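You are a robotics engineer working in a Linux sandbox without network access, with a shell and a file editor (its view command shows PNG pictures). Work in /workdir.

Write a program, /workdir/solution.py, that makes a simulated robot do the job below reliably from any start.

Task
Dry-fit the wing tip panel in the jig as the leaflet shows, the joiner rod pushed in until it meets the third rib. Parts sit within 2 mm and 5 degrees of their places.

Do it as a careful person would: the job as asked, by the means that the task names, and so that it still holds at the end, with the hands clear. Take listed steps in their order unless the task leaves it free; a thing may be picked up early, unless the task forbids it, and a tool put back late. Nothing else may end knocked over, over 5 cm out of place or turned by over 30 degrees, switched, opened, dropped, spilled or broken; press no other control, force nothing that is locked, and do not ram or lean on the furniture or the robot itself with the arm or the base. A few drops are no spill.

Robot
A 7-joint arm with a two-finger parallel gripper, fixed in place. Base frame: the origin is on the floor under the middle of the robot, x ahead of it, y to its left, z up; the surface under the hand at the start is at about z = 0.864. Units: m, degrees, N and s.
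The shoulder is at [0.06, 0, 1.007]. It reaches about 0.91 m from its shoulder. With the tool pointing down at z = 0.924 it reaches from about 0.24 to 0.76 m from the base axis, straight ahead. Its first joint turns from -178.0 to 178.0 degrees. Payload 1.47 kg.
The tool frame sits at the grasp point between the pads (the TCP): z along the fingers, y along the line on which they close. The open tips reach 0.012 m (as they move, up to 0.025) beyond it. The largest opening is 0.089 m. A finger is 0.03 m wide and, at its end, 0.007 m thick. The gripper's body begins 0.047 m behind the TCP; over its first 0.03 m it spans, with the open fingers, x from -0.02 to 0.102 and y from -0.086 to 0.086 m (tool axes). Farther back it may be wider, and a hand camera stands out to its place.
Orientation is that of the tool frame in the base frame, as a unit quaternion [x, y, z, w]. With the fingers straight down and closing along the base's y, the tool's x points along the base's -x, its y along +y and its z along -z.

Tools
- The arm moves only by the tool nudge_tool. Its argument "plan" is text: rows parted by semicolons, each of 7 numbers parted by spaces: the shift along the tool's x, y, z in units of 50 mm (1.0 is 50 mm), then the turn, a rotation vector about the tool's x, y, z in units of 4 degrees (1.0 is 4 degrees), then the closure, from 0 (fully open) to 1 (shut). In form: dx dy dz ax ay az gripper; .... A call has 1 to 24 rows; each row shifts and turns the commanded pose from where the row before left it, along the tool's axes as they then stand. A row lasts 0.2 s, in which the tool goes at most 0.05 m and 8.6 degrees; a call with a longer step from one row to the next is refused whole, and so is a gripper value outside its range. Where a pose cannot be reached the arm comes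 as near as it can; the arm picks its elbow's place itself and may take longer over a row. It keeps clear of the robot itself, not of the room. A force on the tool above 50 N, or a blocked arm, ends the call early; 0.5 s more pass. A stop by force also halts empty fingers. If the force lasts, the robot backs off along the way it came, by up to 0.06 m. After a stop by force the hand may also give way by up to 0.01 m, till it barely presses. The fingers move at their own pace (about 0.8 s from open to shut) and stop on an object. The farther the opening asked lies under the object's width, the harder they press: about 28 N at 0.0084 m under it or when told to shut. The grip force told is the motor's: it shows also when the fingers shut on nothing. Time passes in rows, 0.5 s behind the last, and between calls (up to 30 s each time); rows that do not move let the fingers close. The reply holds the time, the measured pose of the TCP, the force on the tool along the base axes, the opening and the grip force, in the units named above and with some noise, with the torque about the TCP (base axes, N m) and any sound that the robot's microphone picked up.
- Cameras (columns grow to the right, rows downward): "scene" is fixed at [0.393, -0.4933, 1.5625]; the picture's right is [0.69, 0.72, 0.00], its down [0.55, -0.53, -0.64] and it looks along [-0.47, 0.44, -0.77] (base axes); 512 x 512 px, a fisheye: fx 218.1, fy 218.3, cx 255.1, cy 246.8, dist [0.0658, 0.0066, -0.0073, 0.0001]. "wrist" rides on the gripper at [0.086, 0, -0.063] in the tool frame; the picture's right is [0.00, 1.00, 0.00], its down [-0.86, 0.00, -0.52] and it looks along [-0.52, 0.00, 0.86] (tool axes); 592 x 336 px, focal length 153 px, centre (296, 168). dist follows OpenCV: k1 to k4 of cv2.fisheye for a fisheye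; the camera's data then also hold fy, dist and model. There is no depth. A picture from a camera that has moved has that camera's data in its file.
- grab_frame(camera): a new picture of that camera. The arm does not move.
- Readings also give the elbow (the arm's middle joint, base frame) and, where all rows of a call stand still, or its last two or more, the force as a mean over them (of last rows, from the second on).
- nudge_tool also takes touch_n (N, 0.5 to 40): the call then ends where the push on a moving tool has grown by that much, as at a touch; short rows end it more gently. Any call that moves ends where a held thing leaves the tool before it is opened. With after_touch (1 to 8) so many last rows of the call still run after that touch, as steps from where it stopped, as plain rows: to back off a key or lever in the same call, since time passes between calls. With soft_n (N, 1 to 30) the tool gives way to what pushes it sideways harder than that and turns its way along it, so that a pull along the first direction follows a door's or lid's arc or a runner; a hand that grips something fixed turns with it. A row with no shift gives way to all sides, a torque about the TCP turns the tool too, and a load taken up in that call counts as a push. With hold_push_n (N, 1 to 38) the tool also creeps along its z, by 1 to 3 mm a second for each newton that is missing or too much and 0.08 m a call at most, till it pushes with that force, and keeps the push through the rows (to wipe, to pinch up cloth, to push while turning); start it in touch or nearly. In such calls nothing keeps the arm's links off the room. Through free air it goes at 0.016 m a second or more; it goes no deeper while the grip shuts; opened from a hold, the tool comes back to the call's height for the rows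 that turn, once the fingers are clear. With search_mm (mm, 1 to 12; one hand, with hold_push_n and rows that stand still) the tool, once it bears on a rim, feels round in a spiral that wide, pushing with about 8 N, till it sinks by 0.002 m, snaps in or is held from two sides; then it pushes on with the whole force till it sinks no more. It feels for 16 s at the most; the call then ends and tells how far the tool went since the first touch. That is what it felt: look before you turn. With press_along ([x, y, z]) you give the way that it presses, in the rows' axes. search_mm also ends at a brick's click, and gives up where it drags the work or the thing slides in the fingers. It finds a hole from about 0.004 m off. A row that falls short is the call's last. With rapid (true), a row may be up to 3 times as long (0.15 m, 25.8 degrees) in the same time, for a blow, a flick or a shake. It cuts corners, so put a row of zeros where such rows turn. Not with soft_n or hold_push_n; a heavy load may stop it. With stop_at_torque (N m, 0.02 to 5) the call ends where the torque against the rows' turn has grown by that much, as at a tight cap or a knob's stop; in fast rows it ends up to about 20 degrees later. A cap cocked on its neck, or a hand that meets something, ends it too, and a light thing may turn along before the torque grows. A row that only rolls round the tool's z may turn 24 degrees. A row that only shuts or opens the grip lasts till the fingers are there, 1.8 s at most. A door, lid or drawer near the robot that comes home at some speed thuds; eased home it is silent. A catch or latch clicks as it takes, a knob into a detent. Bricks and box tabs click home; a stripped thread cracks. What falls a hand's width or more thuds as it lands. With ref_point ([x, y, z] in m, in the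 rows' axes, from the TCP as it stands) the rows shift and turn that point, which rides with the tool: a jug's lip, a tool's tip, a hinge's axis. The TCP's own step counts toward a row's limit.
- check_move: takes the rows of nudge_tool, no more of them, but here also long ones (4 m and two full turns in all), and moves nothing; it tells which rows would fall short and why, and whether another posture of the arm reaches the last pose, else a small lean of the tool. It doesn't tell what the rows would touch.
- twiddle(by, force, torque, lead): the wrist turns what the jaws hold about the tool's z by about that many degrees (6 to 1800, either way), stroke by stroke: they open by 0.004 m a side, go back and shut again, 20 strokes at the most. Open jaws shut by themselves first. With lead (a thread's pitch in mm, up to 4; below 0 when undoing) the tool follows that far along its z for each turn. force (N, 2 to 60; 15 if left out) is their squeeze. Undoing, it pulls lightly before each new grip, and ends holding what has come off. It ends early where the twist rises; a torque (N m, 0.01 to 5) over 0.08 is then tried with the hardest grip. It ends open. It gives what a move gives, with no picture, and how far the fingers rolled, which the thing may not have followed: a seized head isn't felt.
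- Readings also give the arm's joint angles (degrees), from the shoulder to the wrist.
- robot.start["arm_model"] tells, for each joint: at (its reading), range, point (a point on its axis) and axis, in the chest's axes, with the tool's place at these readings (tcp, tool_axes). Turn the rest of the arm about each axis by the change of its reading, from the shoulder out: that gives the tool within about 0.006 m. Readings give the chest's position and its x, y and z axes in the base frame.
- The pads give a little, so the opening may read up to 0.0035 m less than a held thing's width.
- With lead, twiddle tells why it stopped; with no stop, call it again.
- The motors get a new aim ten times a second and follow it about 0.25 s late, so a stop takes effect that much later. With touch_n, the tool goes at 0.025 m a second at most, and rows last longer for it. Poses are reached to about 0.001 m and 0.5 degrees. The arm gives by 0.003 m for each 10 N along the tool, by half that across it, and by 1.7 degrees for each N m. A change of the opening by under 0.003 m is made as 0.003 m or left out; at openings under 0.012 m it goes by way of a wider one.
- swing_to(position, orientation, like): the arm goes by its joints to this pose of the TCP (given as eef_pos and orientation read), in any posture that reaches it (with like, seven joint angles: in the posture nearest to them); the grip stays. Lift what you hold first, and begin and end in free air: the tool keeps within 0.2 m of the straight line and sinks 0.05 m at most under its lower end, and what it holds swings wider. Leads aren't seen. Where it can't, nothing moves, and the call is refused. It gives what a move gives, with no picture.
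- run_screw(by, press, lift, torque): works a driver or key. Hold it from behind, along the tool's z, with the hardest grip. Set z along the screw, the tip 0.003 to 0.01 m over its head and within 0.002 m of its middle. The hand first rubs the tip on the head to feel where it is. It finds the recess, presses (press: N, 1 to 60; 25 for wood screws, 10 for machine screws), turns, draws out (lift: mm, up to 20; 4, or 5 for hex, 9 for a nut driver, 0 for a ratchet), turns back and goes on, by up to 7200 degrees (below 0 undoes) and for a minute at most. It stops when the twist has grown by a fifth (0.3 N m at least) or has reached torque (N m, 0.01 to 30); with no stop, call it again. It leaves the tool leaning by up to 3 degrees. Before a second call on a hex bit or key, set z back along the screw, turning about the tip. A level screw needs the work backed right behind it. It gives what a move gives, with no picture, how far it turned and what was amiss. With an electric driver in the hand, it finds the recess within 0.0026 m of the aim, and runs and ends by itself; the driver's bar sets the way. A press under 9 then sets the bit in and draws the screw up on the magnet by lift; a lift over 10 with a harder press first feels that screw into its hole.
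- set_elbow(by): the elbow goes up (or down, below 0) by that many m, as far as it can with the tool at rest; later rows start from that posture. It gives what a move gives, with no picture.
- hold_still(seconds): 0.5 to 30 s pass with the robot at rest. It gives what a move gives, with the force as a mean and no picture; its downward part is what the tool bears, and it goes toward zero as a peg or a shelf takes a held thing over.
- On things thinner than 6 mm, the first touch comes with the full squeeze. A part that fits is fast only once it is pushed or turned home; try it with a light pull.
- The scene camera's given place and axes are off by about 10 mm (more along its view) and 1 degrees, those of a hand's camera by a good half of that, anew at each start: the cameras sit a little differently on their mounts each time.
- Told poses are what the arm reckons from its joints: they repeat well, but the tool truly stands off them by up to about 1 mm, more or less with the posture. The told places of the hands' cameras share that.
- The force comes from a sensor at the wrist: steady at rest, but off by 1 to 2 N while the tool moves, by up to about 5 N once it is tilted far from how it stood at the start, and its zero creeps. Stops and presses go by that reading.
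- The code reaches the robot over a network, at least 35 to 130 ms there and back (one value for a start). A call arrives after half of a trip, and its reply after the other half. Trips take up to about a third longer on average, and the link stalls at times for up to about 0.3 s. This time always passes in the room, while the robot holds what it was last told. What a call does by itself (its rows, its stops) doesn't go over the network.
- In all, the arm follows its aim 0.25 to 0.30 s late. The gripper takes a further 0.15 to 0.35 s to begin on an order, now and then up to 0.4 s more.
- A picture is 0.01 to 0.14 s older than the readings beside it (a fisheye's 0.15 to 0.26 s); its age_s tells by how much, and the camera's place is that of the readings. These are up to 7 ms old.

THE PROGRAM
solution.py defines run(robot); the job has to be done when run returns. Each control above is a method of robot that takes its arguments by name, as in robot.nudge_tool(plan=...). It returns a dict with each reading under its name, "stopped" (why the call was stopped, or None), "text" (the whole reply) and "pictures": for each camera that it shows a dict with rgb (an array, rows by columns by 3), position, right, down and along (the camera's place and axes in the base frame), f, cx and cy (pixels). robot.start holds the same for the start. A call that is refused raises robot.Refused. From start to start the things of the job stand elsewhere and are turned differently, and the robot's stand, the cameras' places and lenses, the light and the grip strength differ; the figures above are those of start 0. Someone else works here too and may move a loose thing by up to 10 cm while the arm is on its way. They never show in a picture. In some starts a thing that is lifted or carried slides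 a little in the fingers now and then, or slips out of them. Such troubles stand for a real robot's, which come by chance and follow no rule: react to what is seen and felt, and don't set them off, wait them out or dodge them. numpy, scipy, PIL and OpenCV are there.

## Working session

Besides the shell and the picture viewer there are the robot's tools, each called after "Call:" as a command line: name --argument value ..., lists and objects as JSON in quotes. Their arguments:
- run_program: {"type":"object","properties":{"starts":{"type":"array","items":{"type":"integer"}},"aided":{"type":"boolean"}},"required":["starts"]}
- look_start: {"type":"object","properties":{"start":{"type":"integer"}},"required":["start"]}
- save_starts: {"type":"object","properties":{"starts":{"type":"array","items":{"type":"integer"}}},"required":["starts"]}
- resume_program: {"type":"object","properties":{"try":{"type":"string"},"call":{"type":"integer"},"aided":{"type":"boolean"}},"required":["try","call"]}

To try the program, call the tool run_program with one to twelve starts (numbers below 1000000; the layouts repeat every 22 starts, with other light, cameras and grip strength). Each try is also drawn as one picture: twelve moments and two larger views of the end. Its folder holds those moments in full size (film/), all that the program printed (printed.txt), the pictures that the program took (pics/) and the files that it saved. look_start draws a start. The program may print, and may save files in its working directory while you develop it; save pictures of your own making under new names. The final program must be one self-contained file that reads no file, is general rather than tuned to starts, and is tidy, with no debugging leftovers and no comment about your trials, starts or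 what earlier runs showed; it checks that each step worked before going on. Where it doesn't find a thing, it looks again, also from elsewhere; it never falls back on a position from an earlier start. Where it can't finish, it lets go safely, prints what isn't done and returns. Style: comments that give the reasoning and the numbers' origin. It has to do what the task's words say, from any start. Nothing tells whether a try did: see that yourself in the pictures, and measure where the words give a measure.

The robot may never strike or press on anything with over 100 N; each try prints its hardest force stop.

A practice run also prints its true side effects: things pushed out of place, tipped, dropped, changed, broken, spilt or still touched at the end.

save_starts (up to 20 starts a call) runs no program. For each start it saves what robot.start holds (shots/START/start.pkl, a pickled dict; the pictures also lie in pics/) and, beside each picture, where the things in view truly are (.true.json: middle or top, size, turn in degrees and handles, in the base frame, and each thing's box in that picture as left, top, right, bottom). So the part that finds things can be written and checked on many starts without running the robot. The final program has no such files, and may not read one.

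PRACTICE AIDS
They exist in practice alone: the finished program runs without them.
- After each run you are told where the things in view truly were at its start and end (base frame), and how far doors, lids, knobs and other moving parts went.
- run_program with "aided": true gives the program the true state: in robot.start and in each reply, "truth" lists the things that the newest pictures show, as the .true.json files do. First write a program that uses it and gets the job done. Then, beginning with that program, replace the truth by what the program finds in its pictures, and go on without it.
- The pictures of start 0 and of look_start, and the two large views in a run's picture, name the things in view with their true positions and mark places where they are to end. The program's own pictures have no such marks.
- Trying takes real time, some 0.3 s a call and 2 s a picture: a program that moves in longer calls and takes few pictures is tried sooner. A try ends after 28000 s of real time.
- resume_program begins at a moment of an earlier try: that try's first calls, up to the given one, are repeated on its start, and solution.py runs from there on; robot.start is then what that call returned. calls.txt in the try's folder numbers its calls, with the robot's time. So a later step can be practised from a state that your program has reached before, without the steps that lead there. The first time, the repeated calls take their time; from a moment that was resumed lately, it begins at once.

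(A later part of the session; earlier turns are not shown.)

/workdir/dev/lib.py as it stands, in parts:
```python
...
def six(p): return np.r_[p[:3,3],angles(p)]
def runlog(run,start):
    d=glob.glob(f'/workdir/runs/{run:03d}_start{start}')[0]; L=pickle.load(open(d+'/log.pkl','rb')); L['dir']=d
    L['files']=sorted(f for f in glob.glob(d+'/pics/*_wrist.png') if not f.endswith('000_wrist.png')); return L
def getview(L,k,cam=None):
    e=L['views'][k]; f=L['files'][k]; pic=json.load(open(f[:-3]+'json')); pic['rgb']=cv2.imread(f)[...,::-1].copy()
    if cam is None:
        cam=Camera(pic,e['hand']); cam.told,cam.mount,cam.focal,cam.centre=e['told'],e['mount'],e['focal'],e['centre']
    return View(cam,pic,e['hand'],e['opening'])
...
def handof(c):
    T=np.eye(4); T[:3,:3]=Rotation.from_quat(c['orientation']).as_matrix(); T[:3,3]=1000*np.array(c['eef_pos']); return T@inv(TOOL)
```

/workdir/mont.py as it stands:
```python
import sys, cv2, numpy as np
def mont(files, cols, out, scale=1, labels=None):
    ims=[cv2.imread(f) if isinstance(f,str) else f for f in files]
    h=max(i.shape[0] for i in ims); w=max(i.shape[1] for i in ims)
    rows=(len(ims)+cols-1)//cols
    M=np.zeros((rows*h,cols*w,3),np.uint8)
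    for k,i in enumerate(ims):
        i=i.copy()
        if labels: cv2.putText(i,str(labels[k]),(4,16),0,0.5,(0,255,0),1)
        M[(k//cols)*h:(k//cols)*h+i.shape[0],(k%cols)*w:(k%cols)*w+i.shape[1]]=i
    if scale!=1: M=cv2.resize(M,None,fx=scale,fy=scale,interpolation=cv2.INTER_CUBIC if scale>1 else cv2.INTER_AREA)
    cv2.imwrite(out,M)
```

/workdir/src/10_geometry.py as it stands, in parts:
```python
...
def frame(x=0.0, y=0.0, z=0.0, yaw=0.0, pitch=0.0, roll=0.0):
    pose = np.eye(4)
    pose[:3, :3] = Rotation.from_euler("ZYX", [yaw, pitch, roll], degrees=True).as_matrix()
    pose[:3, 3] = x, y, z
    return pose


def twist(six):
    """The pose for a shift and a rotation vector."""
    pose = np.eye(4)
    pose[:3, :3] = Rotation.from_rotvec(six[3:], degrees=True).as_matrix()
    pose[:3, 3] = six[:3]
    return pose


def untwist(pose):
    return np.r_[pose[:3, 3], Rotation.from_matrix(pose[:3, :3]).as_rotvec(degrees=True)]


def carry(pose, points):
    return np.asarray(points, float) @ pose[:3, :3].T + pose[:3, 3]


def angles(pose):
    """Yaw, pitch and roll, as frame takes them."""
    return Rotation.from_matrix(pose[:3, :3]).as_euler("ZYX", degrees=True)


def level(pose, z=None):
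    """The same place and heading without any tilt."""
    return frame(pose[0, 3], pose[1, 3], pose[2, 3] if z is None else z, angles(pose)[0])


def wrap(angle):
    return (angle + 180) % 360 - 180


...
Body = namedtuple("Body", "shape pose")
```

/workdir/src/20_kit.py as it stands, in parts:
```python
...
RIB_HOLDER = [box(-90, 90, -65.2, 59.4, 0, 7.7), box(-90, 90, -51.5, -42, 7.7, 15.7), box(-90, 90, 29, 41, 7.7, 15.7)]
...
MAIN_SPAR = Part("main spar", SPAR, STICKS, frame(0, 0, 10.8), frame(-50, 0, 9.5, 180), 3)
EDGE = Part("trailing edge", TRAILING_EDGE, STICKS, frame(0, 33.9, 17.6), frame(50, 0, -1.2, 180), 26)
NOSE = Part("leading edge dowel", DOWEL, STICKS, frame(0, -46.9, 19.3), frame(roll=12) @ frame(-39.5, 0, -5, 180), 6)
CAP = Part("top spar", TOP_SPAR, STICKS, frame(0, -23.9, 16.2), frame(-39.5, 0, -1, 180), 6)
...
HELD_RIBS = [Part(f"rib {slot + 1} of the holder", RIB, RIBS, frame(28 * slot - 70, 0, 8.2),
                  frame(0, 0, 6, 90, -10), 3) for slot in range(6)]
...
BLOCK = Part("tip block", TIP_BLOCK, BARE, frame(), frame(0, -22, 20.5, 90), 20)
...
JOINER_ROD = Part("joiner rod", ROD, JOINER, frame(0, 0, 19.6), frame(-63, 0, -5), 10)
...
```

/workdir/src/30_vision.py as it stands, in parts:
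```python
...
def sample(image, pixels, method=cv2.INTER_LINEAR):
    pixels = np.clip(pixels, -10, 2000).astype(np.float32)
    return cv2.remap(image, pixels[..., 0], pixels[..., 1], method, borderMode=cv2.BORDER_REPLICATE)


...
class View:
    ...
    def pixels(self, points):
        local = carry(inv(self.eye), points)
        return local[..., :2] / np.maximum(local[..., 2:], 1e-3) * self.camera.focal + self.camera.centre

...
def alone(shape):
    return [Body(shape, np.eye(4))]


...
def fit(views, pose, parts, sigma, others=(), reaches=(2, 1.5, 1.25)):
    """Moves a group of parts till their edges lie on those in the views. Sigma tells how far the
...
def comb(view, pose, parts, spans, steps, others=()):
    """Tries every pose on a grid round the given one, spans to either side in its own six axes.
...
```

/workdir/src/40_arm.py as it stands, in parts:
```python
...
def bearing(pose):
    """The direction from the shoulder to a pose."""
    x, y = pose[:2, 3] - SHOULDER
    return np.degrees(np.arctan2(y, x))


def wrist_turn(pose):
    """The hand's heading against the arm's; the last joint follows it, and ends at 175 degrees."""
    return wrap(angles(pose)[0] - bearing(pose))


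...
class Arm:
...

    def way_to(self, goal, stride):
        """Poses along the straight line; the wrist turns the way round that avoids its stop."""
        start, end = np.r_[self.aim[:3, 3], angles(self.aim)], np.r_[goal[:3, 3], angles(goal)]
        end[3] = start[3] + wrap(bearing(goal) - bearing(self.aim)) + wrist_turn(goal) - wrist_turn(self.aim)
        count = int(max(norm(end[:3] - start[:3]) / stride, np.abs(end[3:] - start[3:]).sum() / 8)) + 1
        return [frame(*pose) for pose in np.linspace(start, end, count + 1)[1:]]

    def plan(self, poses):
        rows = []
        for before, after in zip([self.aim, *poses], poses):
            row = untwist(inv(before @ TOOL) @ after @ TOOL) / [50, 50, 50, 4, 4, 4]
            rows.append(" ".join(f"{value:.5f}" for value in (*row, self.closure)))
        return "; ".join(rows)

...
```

```bash
cd /workdir; grep -A14 "KEEP spar" runs/024_start11/notes.txt | cut -c1-150; grep -B16 -A3 "GAVE" runs/024_start12/notes.txt | cut -c1-130; cat > /tmp/a.py <<'E'
exec(open('/workdir/dev/lib.py').read())
L=runlog(24,11); J=L['jig']; last=None
for c in L['calls']:
    t=[(t['centre'],t['yaw'],t['tilt'],t['foot_top_z']) for t in c['truth'] if 'trailing' in t['name']]
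    if t!=last and t: print(c['t'],six(inv(J)@handof(c)),c['grip_width'],t)
    last=t
E
python3 /tmp/a.py | head -30
```

```text
KEEP spar t 61.5
trailing edge stand [ 0.3  -0.19 -0.12 -0.22 -0.12  0.07] 0.82
   part [ 0.02  0.03 -0.15  0.01  0.06  0.25] 0.97 [0.06 0.03 0.12 0.25 0.08 0.03]
   grip 26.1 [-0.4  0.2  0.4] [-0.73  0.14 -0.23  0.08  0.04  0.11] on part [ 50.   -0.   -1.2 180.    0.    0. ]
   lifted 26.1 [-0.3  0.1  0.2]
   in hand [-1.18  0.05  0.04 -0.4   0.13  0.01] 0.9 26.1
   jig [-0.22 -0.1  -0.09  0.02 -0.07 -0.  ] 0.87
    down True [ 0.13 -0.04 -0.47 -0.12  0.1  -0.13] [-0.21  0.19  0.98] [-0.01 -0.07  0.02]
    guides [ 0.08 -1.78  0.24 -0.16  0.22 -0.03] [-0.35  1.91 -0.13] [-0.01 -0.04  0.05]
   press (-100, 75, 3.7)
    down True [-0.41 -0.23 -1.02 -0.25  0.14 -0.07] [ 0.14 -0.57  0.8 ] [-0.06 -0.01  0.  ]
   press (100, 75, 3.7)
    down False [ 0.12 -0.36 -1.22 -0.25  0.14 -0.07] [-0.57 -0.56  1.4 ] [-0.02 -0.08 -0.03]
KEEP edge t 108.1
rib 2 of the holder stand [-0.95 -0.17 -0.02  0.02  0.12  0.11] 0.84
   in hand [ 0.18  0.05  0.83 -0.66 -0.51 -0.06] 0.94 26.0
   jig [-0.01  0.02  0.11 -0.04 -0.03  0.  ] 0.86
    down True [ 0.5   0.18  1.79 -0.07 -0.18  0.19] [-0.    0.29  0.06] [-0.06 -0.01  0.01]
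      sweep (2.5, 0, 0, 0, 0, 0) False [-0.42  0.68  0.92]
    down True [-0.    0.03  0.91 -0.09  0.19  0.27] [0.07 0.18 0.88] [-0.04  0.18  0.02]
      sweep (2.5, 0, 0, 0, 0, 0) False [-1.13  0.71  2.33]
    down True [ 0.28 -0.05  0.72 -0.09  0.18  0.17] [-0.92  0.05  1.  ] [-0.01  0.13 -0.04]
      sweep (2.5, 0, 0, 0, 0, 0) False [-1.2   0.64  2.34]
    down True [ 0.28 -0.05  0.72 -0.09  0.18  0.17] [-1.2   0.74  0.82] [-0.03 -0.03  0.  ]
      sweep (2.5, 0, 0, 0, 0, 0) False [-1.06  0.78  2.32]
    down True [ 0.14 -0.33  0.75 -0.09  0.18  0.17] [-0.99  0.41  1.06] [-0.05 -0.02 -0.01]
      sweep (2.5, 0, 0, 0, 0, 0) False [-1.2   1.05  2.19]
    down True [ 0.14 -0.61  0.79 -0.09  0.18  0.17] [-0.85  0.55  1.04] [-0.05 -0.01 -0.01]
      sweep (2.5, 0, 0, 0, 0, 0) False [-0.21  0.64  2.34]
    down True [-0.07 -0.68  0.8  -0.09  0.18  0.17] [-0.14  0.41  1.06] [-0.07 -0.02 -0.01]
      sweep (2.5, 0, 0, 0, 0, 0) False [-1.56  0.85  2.31]
    GAVE UP
    guides [ 0.23 -2.03  1.1  -0.03  0.32  0.05] [-1.27  2.14  2.36] [-0.11 -0.02 -0.08]
   press (-100, 75, 3.7)
    down True [-0.66  0.44 -0.62 -0.17 -0.06  0.02] [-0.21  0.35  0.4 ] [-0.08 -0.06 -0.02]
0.0 [ 307.59 -291.24  228.9  -134.93   -0.      0.11] 0.0888 [([0.284, 0.359, 0.886], -46.0, 0, [0.882, 0.89])]
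70.3 [  78.35 -156.77    0.1   178.58    0.04    0.11] 0.0261 [([0.285, 0.358, 0.886], -46.0, 0, [0.882, 0.89])]
71.7 [  78.38 -156.7    24.9   178.69    0.11   -0.04] 0.0261 [([0.285, 0.358, 0.911], -46.0, 0, [0.907, 0.915])]
72.4 [  78.06 -157.19   58.5   178.69    0.04    0.11] 0.0261 [([0.284, 0.358, 0.944], -46.0, 0, [0.94, 0.948])]
75.0 [ 50.83  73.28  59.69 179.94   0.05  -7.09] 0.0261 [([0.427, 0.539, 0.945], -45.0, 7, [0.939, 0.951])]
78.1 [ 50.83  73.28  14.29 179.94   0.05  -7.09] 0.0261 [([0.427, 0.538, 0.9], -45.0, 7, [0.894, 0.906])]
79.1 [ 49.55  73.29  10.46 179.89  -0.31  -6.44] 0.0261 [([0.426, 0.54, 0.896], -45.0, 7, [0.89, 0.902])]
80.6 [ 49.45  73.45   1.76 179.89  -0.2   -6.49] 0.0261 [([0.426, 0.54, 0.888], -45.0, 7, [0.882, 0.893])]
81.6 [ 49.4   71.73   2.16 180.    -0.3   -6.45] 0.0261 [([0.425, 0.538, 0.888], -45.0, 7, [0.882, 0.893])]
83.2 [ 49.47  71.66   2.16 180.    -0.3   -6.45] 0.036 [([0.425, 0.539, 0.884], -45.0, 0, [0.88, 0.888])]
133.4 [-125.49   -9.79   13.9    90.31  -10.26    0.43] 0.0026 [([0.425, 0.539, 0.884], -45.0, 2, [0.88, 0.889])]
135.6 [-124.86  -10.85   13.3    90.31  -10.26    0.43] 0.0026 [([0.425, 0.538, 0.887], -45.0, 13, [0.88, 0.894])]
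136.8 [-125.14  -10.29    9.8    90.31  -10.26    0.43] 0.0026 [([0.425, 0.539, 0.886], -45.0, 12, [0.88, 0.893])]
137.6 [-125.14  -10.15    9.6    90.42  -10.26    0.42] 0.0026 [([0.425, 0.539, 0.886], -45.0, 11, [0.88, 0.893])]
141.6 [-125.16   -9.67    9.6    90.27  -10.21    0.33] 0.0026 [([0.425, 0.539, 0.886], -45.0, 12, [0.88, 0.893])]
143.8 [-125.36  -10.66    9.06   89.88   -9.73    0.69] 0.0026 [([0.426, 0.539, 0.886], -45.0, 11, [0.88, 0.892])]
146.5 [-125.49  -10.37    5.79   90.28  -10.06    0.27] 0.0129 [([0.425, 0.539, 0.886], -45.0, 11, [0.88, 0.892])]
168.8 [-75.31  -9.95  13.46  89.94  -9.72   0.07] 0.0026 [([0.425, 0.539, 0.886], -45.0, 11, [0.88, 0.893])]
217.8 [ 24.47 -10.44  12.07  90.06  -9.88  -0.14] 0.0033 [([0.426, 0.54, 0.886], -45.0, 11, [0.88, 0.893])]
275.2 [125.72 -10.75  10.88  90.22  -9.95  -0.3 ] 0.0033 [([0.426, 0.54, 0.886], -44.0, 12, [0.88, 0.893])]
277.0 [125.64 -10.83  10.78  90.22  -9.95  -0.3 ] 0.0033 [([0.426, 0.54, 0.887], -44.0, 13, [0.88, 0.893])]
279.1 [125.53 -10.88  10.58  90.11 -10.    -0.19] 0.0033 [([0.426, 0.54, 0.887], -44.0, 13, [0.88, 0.894])]
280.2 [125.67 -10.88  10.58  90.21  -9.99  -0.2 ] 0.0033 [([0.426, 0.54, 0.886], -44.0, 12, [0.88, 0.893])]
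281.0 [125.71 -10.9   10.58  90.22  -9.95  -0.3 ] 0.0033 [([0.426, 0.54, 0.887], -44.0, 13, [0.88, 0.893])]
283.1 [125.43 -10.9    9.18  90.22  -9.95  -0.3 ] 0.0033 [([0.427, 0.54, 0.886], -45.0, 12, [0.88, 0.893])]
362.0 [135.99 -33.28  39.91  89.87  -0.96   0.22] 0.0195 [([0.426, 0.54, 0.886], -45.0, 12, [0.88, 0.893])]
368.8 [135.54 -32.52  38.41  89.87  -0.92   0.12] 0.0195 [([0.427, 0.539, 0.886], -45.0, 12, [0.88, 0.893])]
370.4 [135.99 -32.01  26.61  89.87  -0.96   0.22] 0.0195 [([0.426, 0.54, 0.886], -45.0, 12, [0.88, 0.893])]
404.1 [ -50.97  -74.39   13.2  -179.82    0.04    0.11] 0.0056 [([0.426, 0.539, 0.886], -45.0, 12, [0.88, 0.893])]
405.1 [ -50.68  -74.1    11.3  -179.72    0.04    0.11] 0.0056 [([0.426, 0.54, 0.886], -45.0, 12, [0.88, 0.893])]
```

```bash
cd /workdir; cat > /tmp/a.py <<'E'
exec(open('/workdir/dev/lib.py').read())
P={'main':MAIN_SPAR,'trail':EDGE,'rib':HELD_RIBS[0],'block':BLOCK,'dowel':NOSE,'top spar':CAP,'rod':JOINER_ROD}
for n in (4,7,11,12):
    L=runlog(24,n)
    for k,e in enumerate(L['views']):
        c=L['calls'][e['call']-1]
        if c['grasp_force']<8 or c['grip_width']<.002: continue
        v=getview(L,k)
        T=[t for t in e['truth'] if 'yaw' in t and 'holder' not in t['name']]
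        t=min(T,key=lambda t:norm(carry(inv(v.hand),1000*np.array(t['centre']))*[.3,4,.3]))
        part=[p for key,p in P.items() if key in t['name']][0]; held=inv(part.grip); body=[Body(part.shape,held)]
        cen={'main':(0,0,9),'trail':(0,0,4),'rib':(0,0,13.5),'block':(0,-3.5,13.5),'top spar':(0,0,3)}; cen=([c for key,c in cen.items() if key in t['name']]+[(0,0,0)])[0]
        tr=carry(inv(v.hand),1000*np.array(t['centre'])+[0,0,L['jig'][2,3]-880.3])-carry(held,cen)
        A=fit([v],v.hand,body,(1,.4,.4,.3,.4,.3))
        pose,s=comb(v,v.hand@frame(z=-3),body,(2,0,4,0,3,0),(1,1,1,1,.5,1))
        B=fit([v],pose,body,(1,.4,.6,.3,.5,.3))
        f=lambda F:untwist(inv(v.hand)@F.pose)[[0,2,4]].round(1)
        print(n,t['name'][:12].ljust(12),'true',tr[[0,2]].round(1),t['tilt'],'A',f(A),round(A.support,2),'B',f(B),round(B.support,2))
E
python3 /tmp/a.py
```

```text
4 slotted main true [-1.  0.] 0 A [-0.   0.1  0.4] 0.89 B [-0.7 -0.7  0. ] 0.92
4 notched trai true [-0.3 -2. ] 6 A [-0.   0.2  1.8] 0.93 B [-0.   0.2  1.9] 0.94
4 bored root r true [ 1.4 -0.3] 0 A [0.9 0.1 0. ] 0.93 B [ 0.8 -6.5  2.8] 1.0
4 bored root r true [ 0.6 -0.7] 0 A [0.7 0.1 0. ] 0.98 B [ 0.5 -6.5  2.2] 1.0
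4 outer rib    true [-0.8  0.4] 0 A [-0.8  0.4  0.1] 0.95 B [-2.  -1.5  2.1] 0.93
4 outer rib    true [-0.5  0.7] 0 A [-0.2  0.2 -0.1] 0.94 B [-2.1 -1.2  2.3] 0.89
4 outer rib    true [0.1 0.9] 0 A [ 0.3 -0.1 -0.1] 0.97 B [-1.6 -1.5  1.8] 0.9
4 outer rib    true [0.2 1.7] 0 A [ 0.4  0.2 -0.1] 0.94 B [-1.8 -1.4  2.3] 0.9
4 slotted tip  true [-1.   0.2] 1 A [0.  0.3 0.8] 0.99 B [0.1 0.2 1. ] 0.98
7 slotted main true [0.4 0.4] 0 A [ 0.4 -0.1  0.2] 0.91 B [0.7 0.8 2.1] 0.87
7 notched trai true [0.3 0.7] 7 A [ 0.1  0.5 -0.1] 0.99 B [ 0.2  0.5 -0.1] 0.99
7 bored root r true [-0.1  0.1] 0 A [0.2 0.1 0.2] 0.96 B [ 0.4 -1.7  3. ] 0.92
7 bored root r true [-0.1 -1.4] 0 A [ 0.6 -0.1  0.1] 0.98 B [ 0.3 -6.2  3. ] 0.94
7 outer rib    true [-0.4 -3.5] 0 A [-0.1 -0.   0. ] 0.95 B [-1.6 -3.  -0.2] 0.95
7 outer rib    true [-0.4  0.7] 0 A [ 0.2  0.1 -0. ] 0.88 B [-1.4  0.6 -0.4] 0.87
7 outer rib    true [ 0.  -0.3] 0 A [ 0.1 -0.  -0.1] 0.96 B [-2.2 -0.6 -0.6] 0.98
7 outer rib    true [-0.1  1.4] 0 A [-1.4  0.4  0.5] 0.88 B [-2.2  1.   1.1] 0.87
7 slotted tip  true [-21.6   9. ] 0 A [ 1.7  1.2 -0.9] 0.32 B [ 0.6  2.7 -3.2] 0.33
7 slotted tip  true [-0.5  1.3] 1 A [-0.2  0.1  0.1] 0.99 B [-0.   1.1  1. ] 1.0
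7 leading edge true [ 1.  -1.6] 25 A [-0.2 -0.5  0.6] 0.68 B [ 0.7 -6.7  0.7] 0.88
7 square top s true [ 0.2 -1. ] 1 A [-0.1  0.5 -0.3] 0.98 B [-0.3  1.3 -0.6] 0.98
7 carbon joine true [-1.1  2.8] 9 A [-2.9 -0.5  0.2] 0.97 B [-2.9 -0.4  1.1] 0.95
11 slotted main true [-2.9  0.1] 0 A [-0.5  0.2 -0.1] 0.88 B [-1.4 -1.1 -0.9] 0.92
11 notched trai true [-2.5  0.3] 7 A [-0.5  0.3  0.1] 0.9 B [-0.4  0.3  0.1] 0.9
11 bored root r true [ 0.6 -0.9] 0 A [-0.1  0.2 -0.2] 0.87 B [-0.6 -5.4  2.7] 0.87
11 bored root r true [ 0.7 -0.5] 0 A [-0.   0.2 -0.2] 0.95 B [-0.7 -6.4  2.7] 0.98
11 outer rib    true [0.  0.7] 0 A [-0.4  0.1 -0. ] 0.71 B [-0.1  1.3 -2.5] 0.7
11 outer rib    true [0.5 0.4] 0 A [-0.   0.  -0.1] 0.84 B [-0.8  1.  -2.1] 0.86
11 outer rib    true [ 0.9 -0.3] 0 A [-0.8  0.1 -0. ] 0.87 B [-1.5  1.1 -1.5] 0.82
11 outer rib    true [2.5 1.5] 0 A [ 0.3  0.  -0.1] 0.76 B [-2.3  1.1 -3. ] 0.79
11 slotted tip  true [-10.    6.7] 0 A [-0.3  0.4  0.3] 0.68 B [-2.  -1.4 -2.3] 0.6
11 slotted tip  true [-0.1  0.6] 1 A [0.3 0.7 0.8] 0.97 B [0.5 0.8 1.1] 0.97
11 leading edge true [-1.1  0.3] 25 A [ 0.1  0.2 -0.2] 0.74 B [-0.5 -4.3 -2.5] 0.77
11 square top s true [-1.5  0.3] 0 A [-0.   0.5 -0.4] 0.98 B [-0.1  2.  -0.5] 0.98
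11 carbon joine true [1.7 1.8] 13 A [-0.9 -0.3  0.1] 0.94 B [0.  0.8 1.7] 0.94
12 slotted main true [-0.6  0.4] 0 A [-0.7 -0.1 -0.4] 0.91 B [-0.6 -1.6 -2.4] 0.89
12 notched trai true [-0.1  0.5] 7 A [ 0.   1.1 -0.5] 0.94 B [ 0.1  1.2 -0.6] 0.94
12 bored root r true [-0.6 -1. ] 0 A [-0.4  0.3 -0.2] 0.92 B [-0.7 -2.4 -0.9] 0.94
12 bored root r true [-0.7  0. ] 0 A [-0.7  0.3 -0.2] 0.94 B [-0.8 -1.4  0.7] 0.95
12 outer rib    true [-0.4 -0.1] 0 A [-0.1 -0.  -0. ] 0.73 B [-3.   1.1 -0.1] 0.75
12 outer rib    true [1.  1.1] 0 A [ 0.6  0.  -0. ] 0.91 B [-2.3 -0.  -2.4] 0.9
12 outer rib    true [0.7 0.1] 0 A [-0.2 -0.   0. ] 0.88 B [-0.6  1.   1. ] 0.88
12 outer rib    true [ 0.  -0.1] 0 A [ 0.2 -0.1  0. ] 0.91 B [-1.6  0.8  0.5] 0.89
12 slotted tip  true [-23.6   8.7] 1 A [ 0.8  0.6 -0.2] 0.35 B [-1.8  1.3 -2.7] 0.35
12 slotted tip  true [-0.3  1. ] 1 A [0.1 0.7 0.7] 0.98 B [0.1 0.8 0.9] 0.98
12 leading edge true [1.1 0.2] 25 A [-0.5  0.1 -0.2] 0.85 B [-1.7  1.  -0.6] 0.78
12 square top s true [ 0.5 -1.3] 0 A [-0.3  0.3 -0.2] 0.99 B [-0.4  1.5  0.7] 0.99
12 carbon joine true [-1.1  0.5] 6 A [-1.  -0.7  0.6] 0.93 B [-1.7 -1.3  0.6] 0.94
```

```bash
cd /workdir; mkdir -p old; cp -r src old/src_024; python3 - <<'E'
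p='src/40_arm.py'; s=open(p).read()
old=s[s.index("    def way_to(self"):s.index("    def plan(self")]
new='''    def way_to(self, goal, stride):
        """Poses along the straight line. The wrist turns the way round that avoids its stop, and the
        lean is carried over apart from that turn, so that it keeps pointing at the robot."""
        start, end = (np.r_[pose[:3, 3], untwist(pose @ inv(level(pose)))[3:], angles(pose)[0]] for pose in (self.aim, goal))
        end[6] = start[6] + wrap(bearing(goal) - bearing(self.aim)) + wrist_turn(goal) - wrist_turn(self.aim)
        count = int(max(norm(end[:3] - start[:3]) / stride, norm(end[3:] - start[3:]) / 8)) + 1
        return [twist(step[:6]) @ frame(yaw=step[6]) for step in np.linspace(start, end, count + 1)[1:]]

'''
s=s.replace(old,new); open(p,'w').write(s)
E
cat > /tmp/a.py <<'E'
exec(open('/workdir/dev/lib.py').read())
# crown colours of the ribs in the holder
for run,n in [(24,k) for k in (0,4,7,9,10,11,12,13)]+[(22,k) for k in (1,2,3,5)]:
    L=runlog(run,n); st=pickle.load(open(L['dir']+'/state_edge.pkl','rb'))
    t0=float([l for l in open(L['dir']+'/notes.txt') if 'KEEP edge' in l][0].split()[-1])
    ks=[k for k,e in enumerate(L['views']) if L['calls'][e['call']-1]['t']>t0 and abs(e['opening']-14)<2]
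    v=getview(L,ks[0]); rough=v.hand@inv(HELD_RIBS[1].grip); rough=level(rough@inv(HELD_RIBS[1].stored),st['bench'])
    load=[Body(p.shape,p.stored) for p in HELD_RIBS]+alone(RIB_HOLDER)
    F=fit([v],comb(v,rough,load,(8,8,0,0,0,3),1)[0],load,(3,3,1,.2,.2,1))
    ys=np.arange(0,61,3.); back=np.c_[0*ys,ys,np.interp(ys,*np.array(_BACK).T)]
    r=[np.median(sample(v.image,v.pixels(carry(F.pose@p.stored,back))[None])[0,:,1]) for p in HELD_RIBS]
    print(n,round(F.support,2),np.array(r)/np.median(r))
E
python3 /tmp/a.py
```

```text
0 0.89 [0.83 0.28 1.17 1.66 0.64 1.86]
4 0.89 [1.17 0.31 0.83 1.18 0.47 1.33]
7 0.88 [0.99 0.26 1.01 1.37 0.5  1.52]
9 0.88 [1.27 0.36 0.86 1.14 0.44 1.21]
10 0.76 [0.8  0.18 1.2  2.13 0.68 1.87]
11 0.85 [1.04 0.24 0.96 1.96 0.77 2.32]
12 0.89 [0.96 0.25 1.04 1.59 0.57 1.73]
13 0.86 [1.17 0.2  0.83 1.91 0.7  2.46]
1 0.87 [1.79 0.28 0.87 1.13 0.57 1.85]
2 0.9 [1.28 0.1  0.8  1.2  0.51 1.74]
3 0.82 [1.43 0.39 0.88 1.12 0.44 1.45]
5 0.81 [0.77 0.21 1.23 1.67 0.65 1.92]
```

```bash
cd /workdir; python3 - <<'E'
s=open('/tmp/a.py').read()
s=s[:s.index("    ys=np.arange")]+'''    ys=np.arange(30,70,2.); back=np.c_[0*ys,ys,np.interp(ys,[30,45,60,75],[19,14.8,10.2,5])]
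    r=np.array([np.median(sample(v.image,v.pixels(carry(F.pose@p.stored,back))[None])[0],axis=0) for p in HELD_RIBS])/st['white']
    print(n,round(F.support,2),r[:,1],r[:,1]/r[:,0])
'''
open('/tmp/a.py','w').write(s)
E
python3 /tmp/a.py
```

```text
0 0.89 [0.52 0.18 0.63 0.67 0.24 0.66] [0.79 0.7  0.8  0.8  0.7  0.8 ]
4 0.89 [0.77 0.26 0.73 0.77 0.26 0.7 ] [0.81 0.7  0.81 0.82 0.71 0.8 ]
7 0.88 [0.63 0.23 0.6  0.61 0.2  0.58] [0.79 0.71 0.8  0.81 0.69 0.79]
9 0.88 [0.78 0.25 0.72 0.76 0.26 0.68] [0.8  0.71 0.82 0.81 0.69 0.8 ]
10 0.76 [0.29 0.14 0.53 0.6  0.2  0.53] [0.78 0.69 0.8  0.8  0.7  0.8 ]
11 0.85 [0.41 0.16 0.53 0.59 0.21 0.63] [0.8  0.69 0.81 0.8  0.72 0.81]
12 0.89 [0.72 0.23 0.57 0.63 0.21 0.62] [0.8  0.7  0.79 0.8  0.7  0.79]
13 0.86 [0.37 0.06 0.32 0.49 0.17 0.58] [0.77 0.59 0.78 0.79 0.67 0.79]
1 0.87 [0.67 0.21 0.48 0.49 0.2  0.59] [0.79 0.7  0.8  0.81 0.68 0.8 ]
2 0.9 [0.74 0.2  0.45 0.56 0.22 0.71] [0.78 0.69 0.8  0.8  0.66 0.8 ]
3 0.82 [0.89 0.28 0.77 0.74 0.26 0.74] [0.81 0.7  0.82 0.82 0.69 0.81]
5 0.81 [0.44 0.14 0.37 0.41 0.14 0.41] [0.79 0.71 0.8  0.8  0.7  0.79]
```

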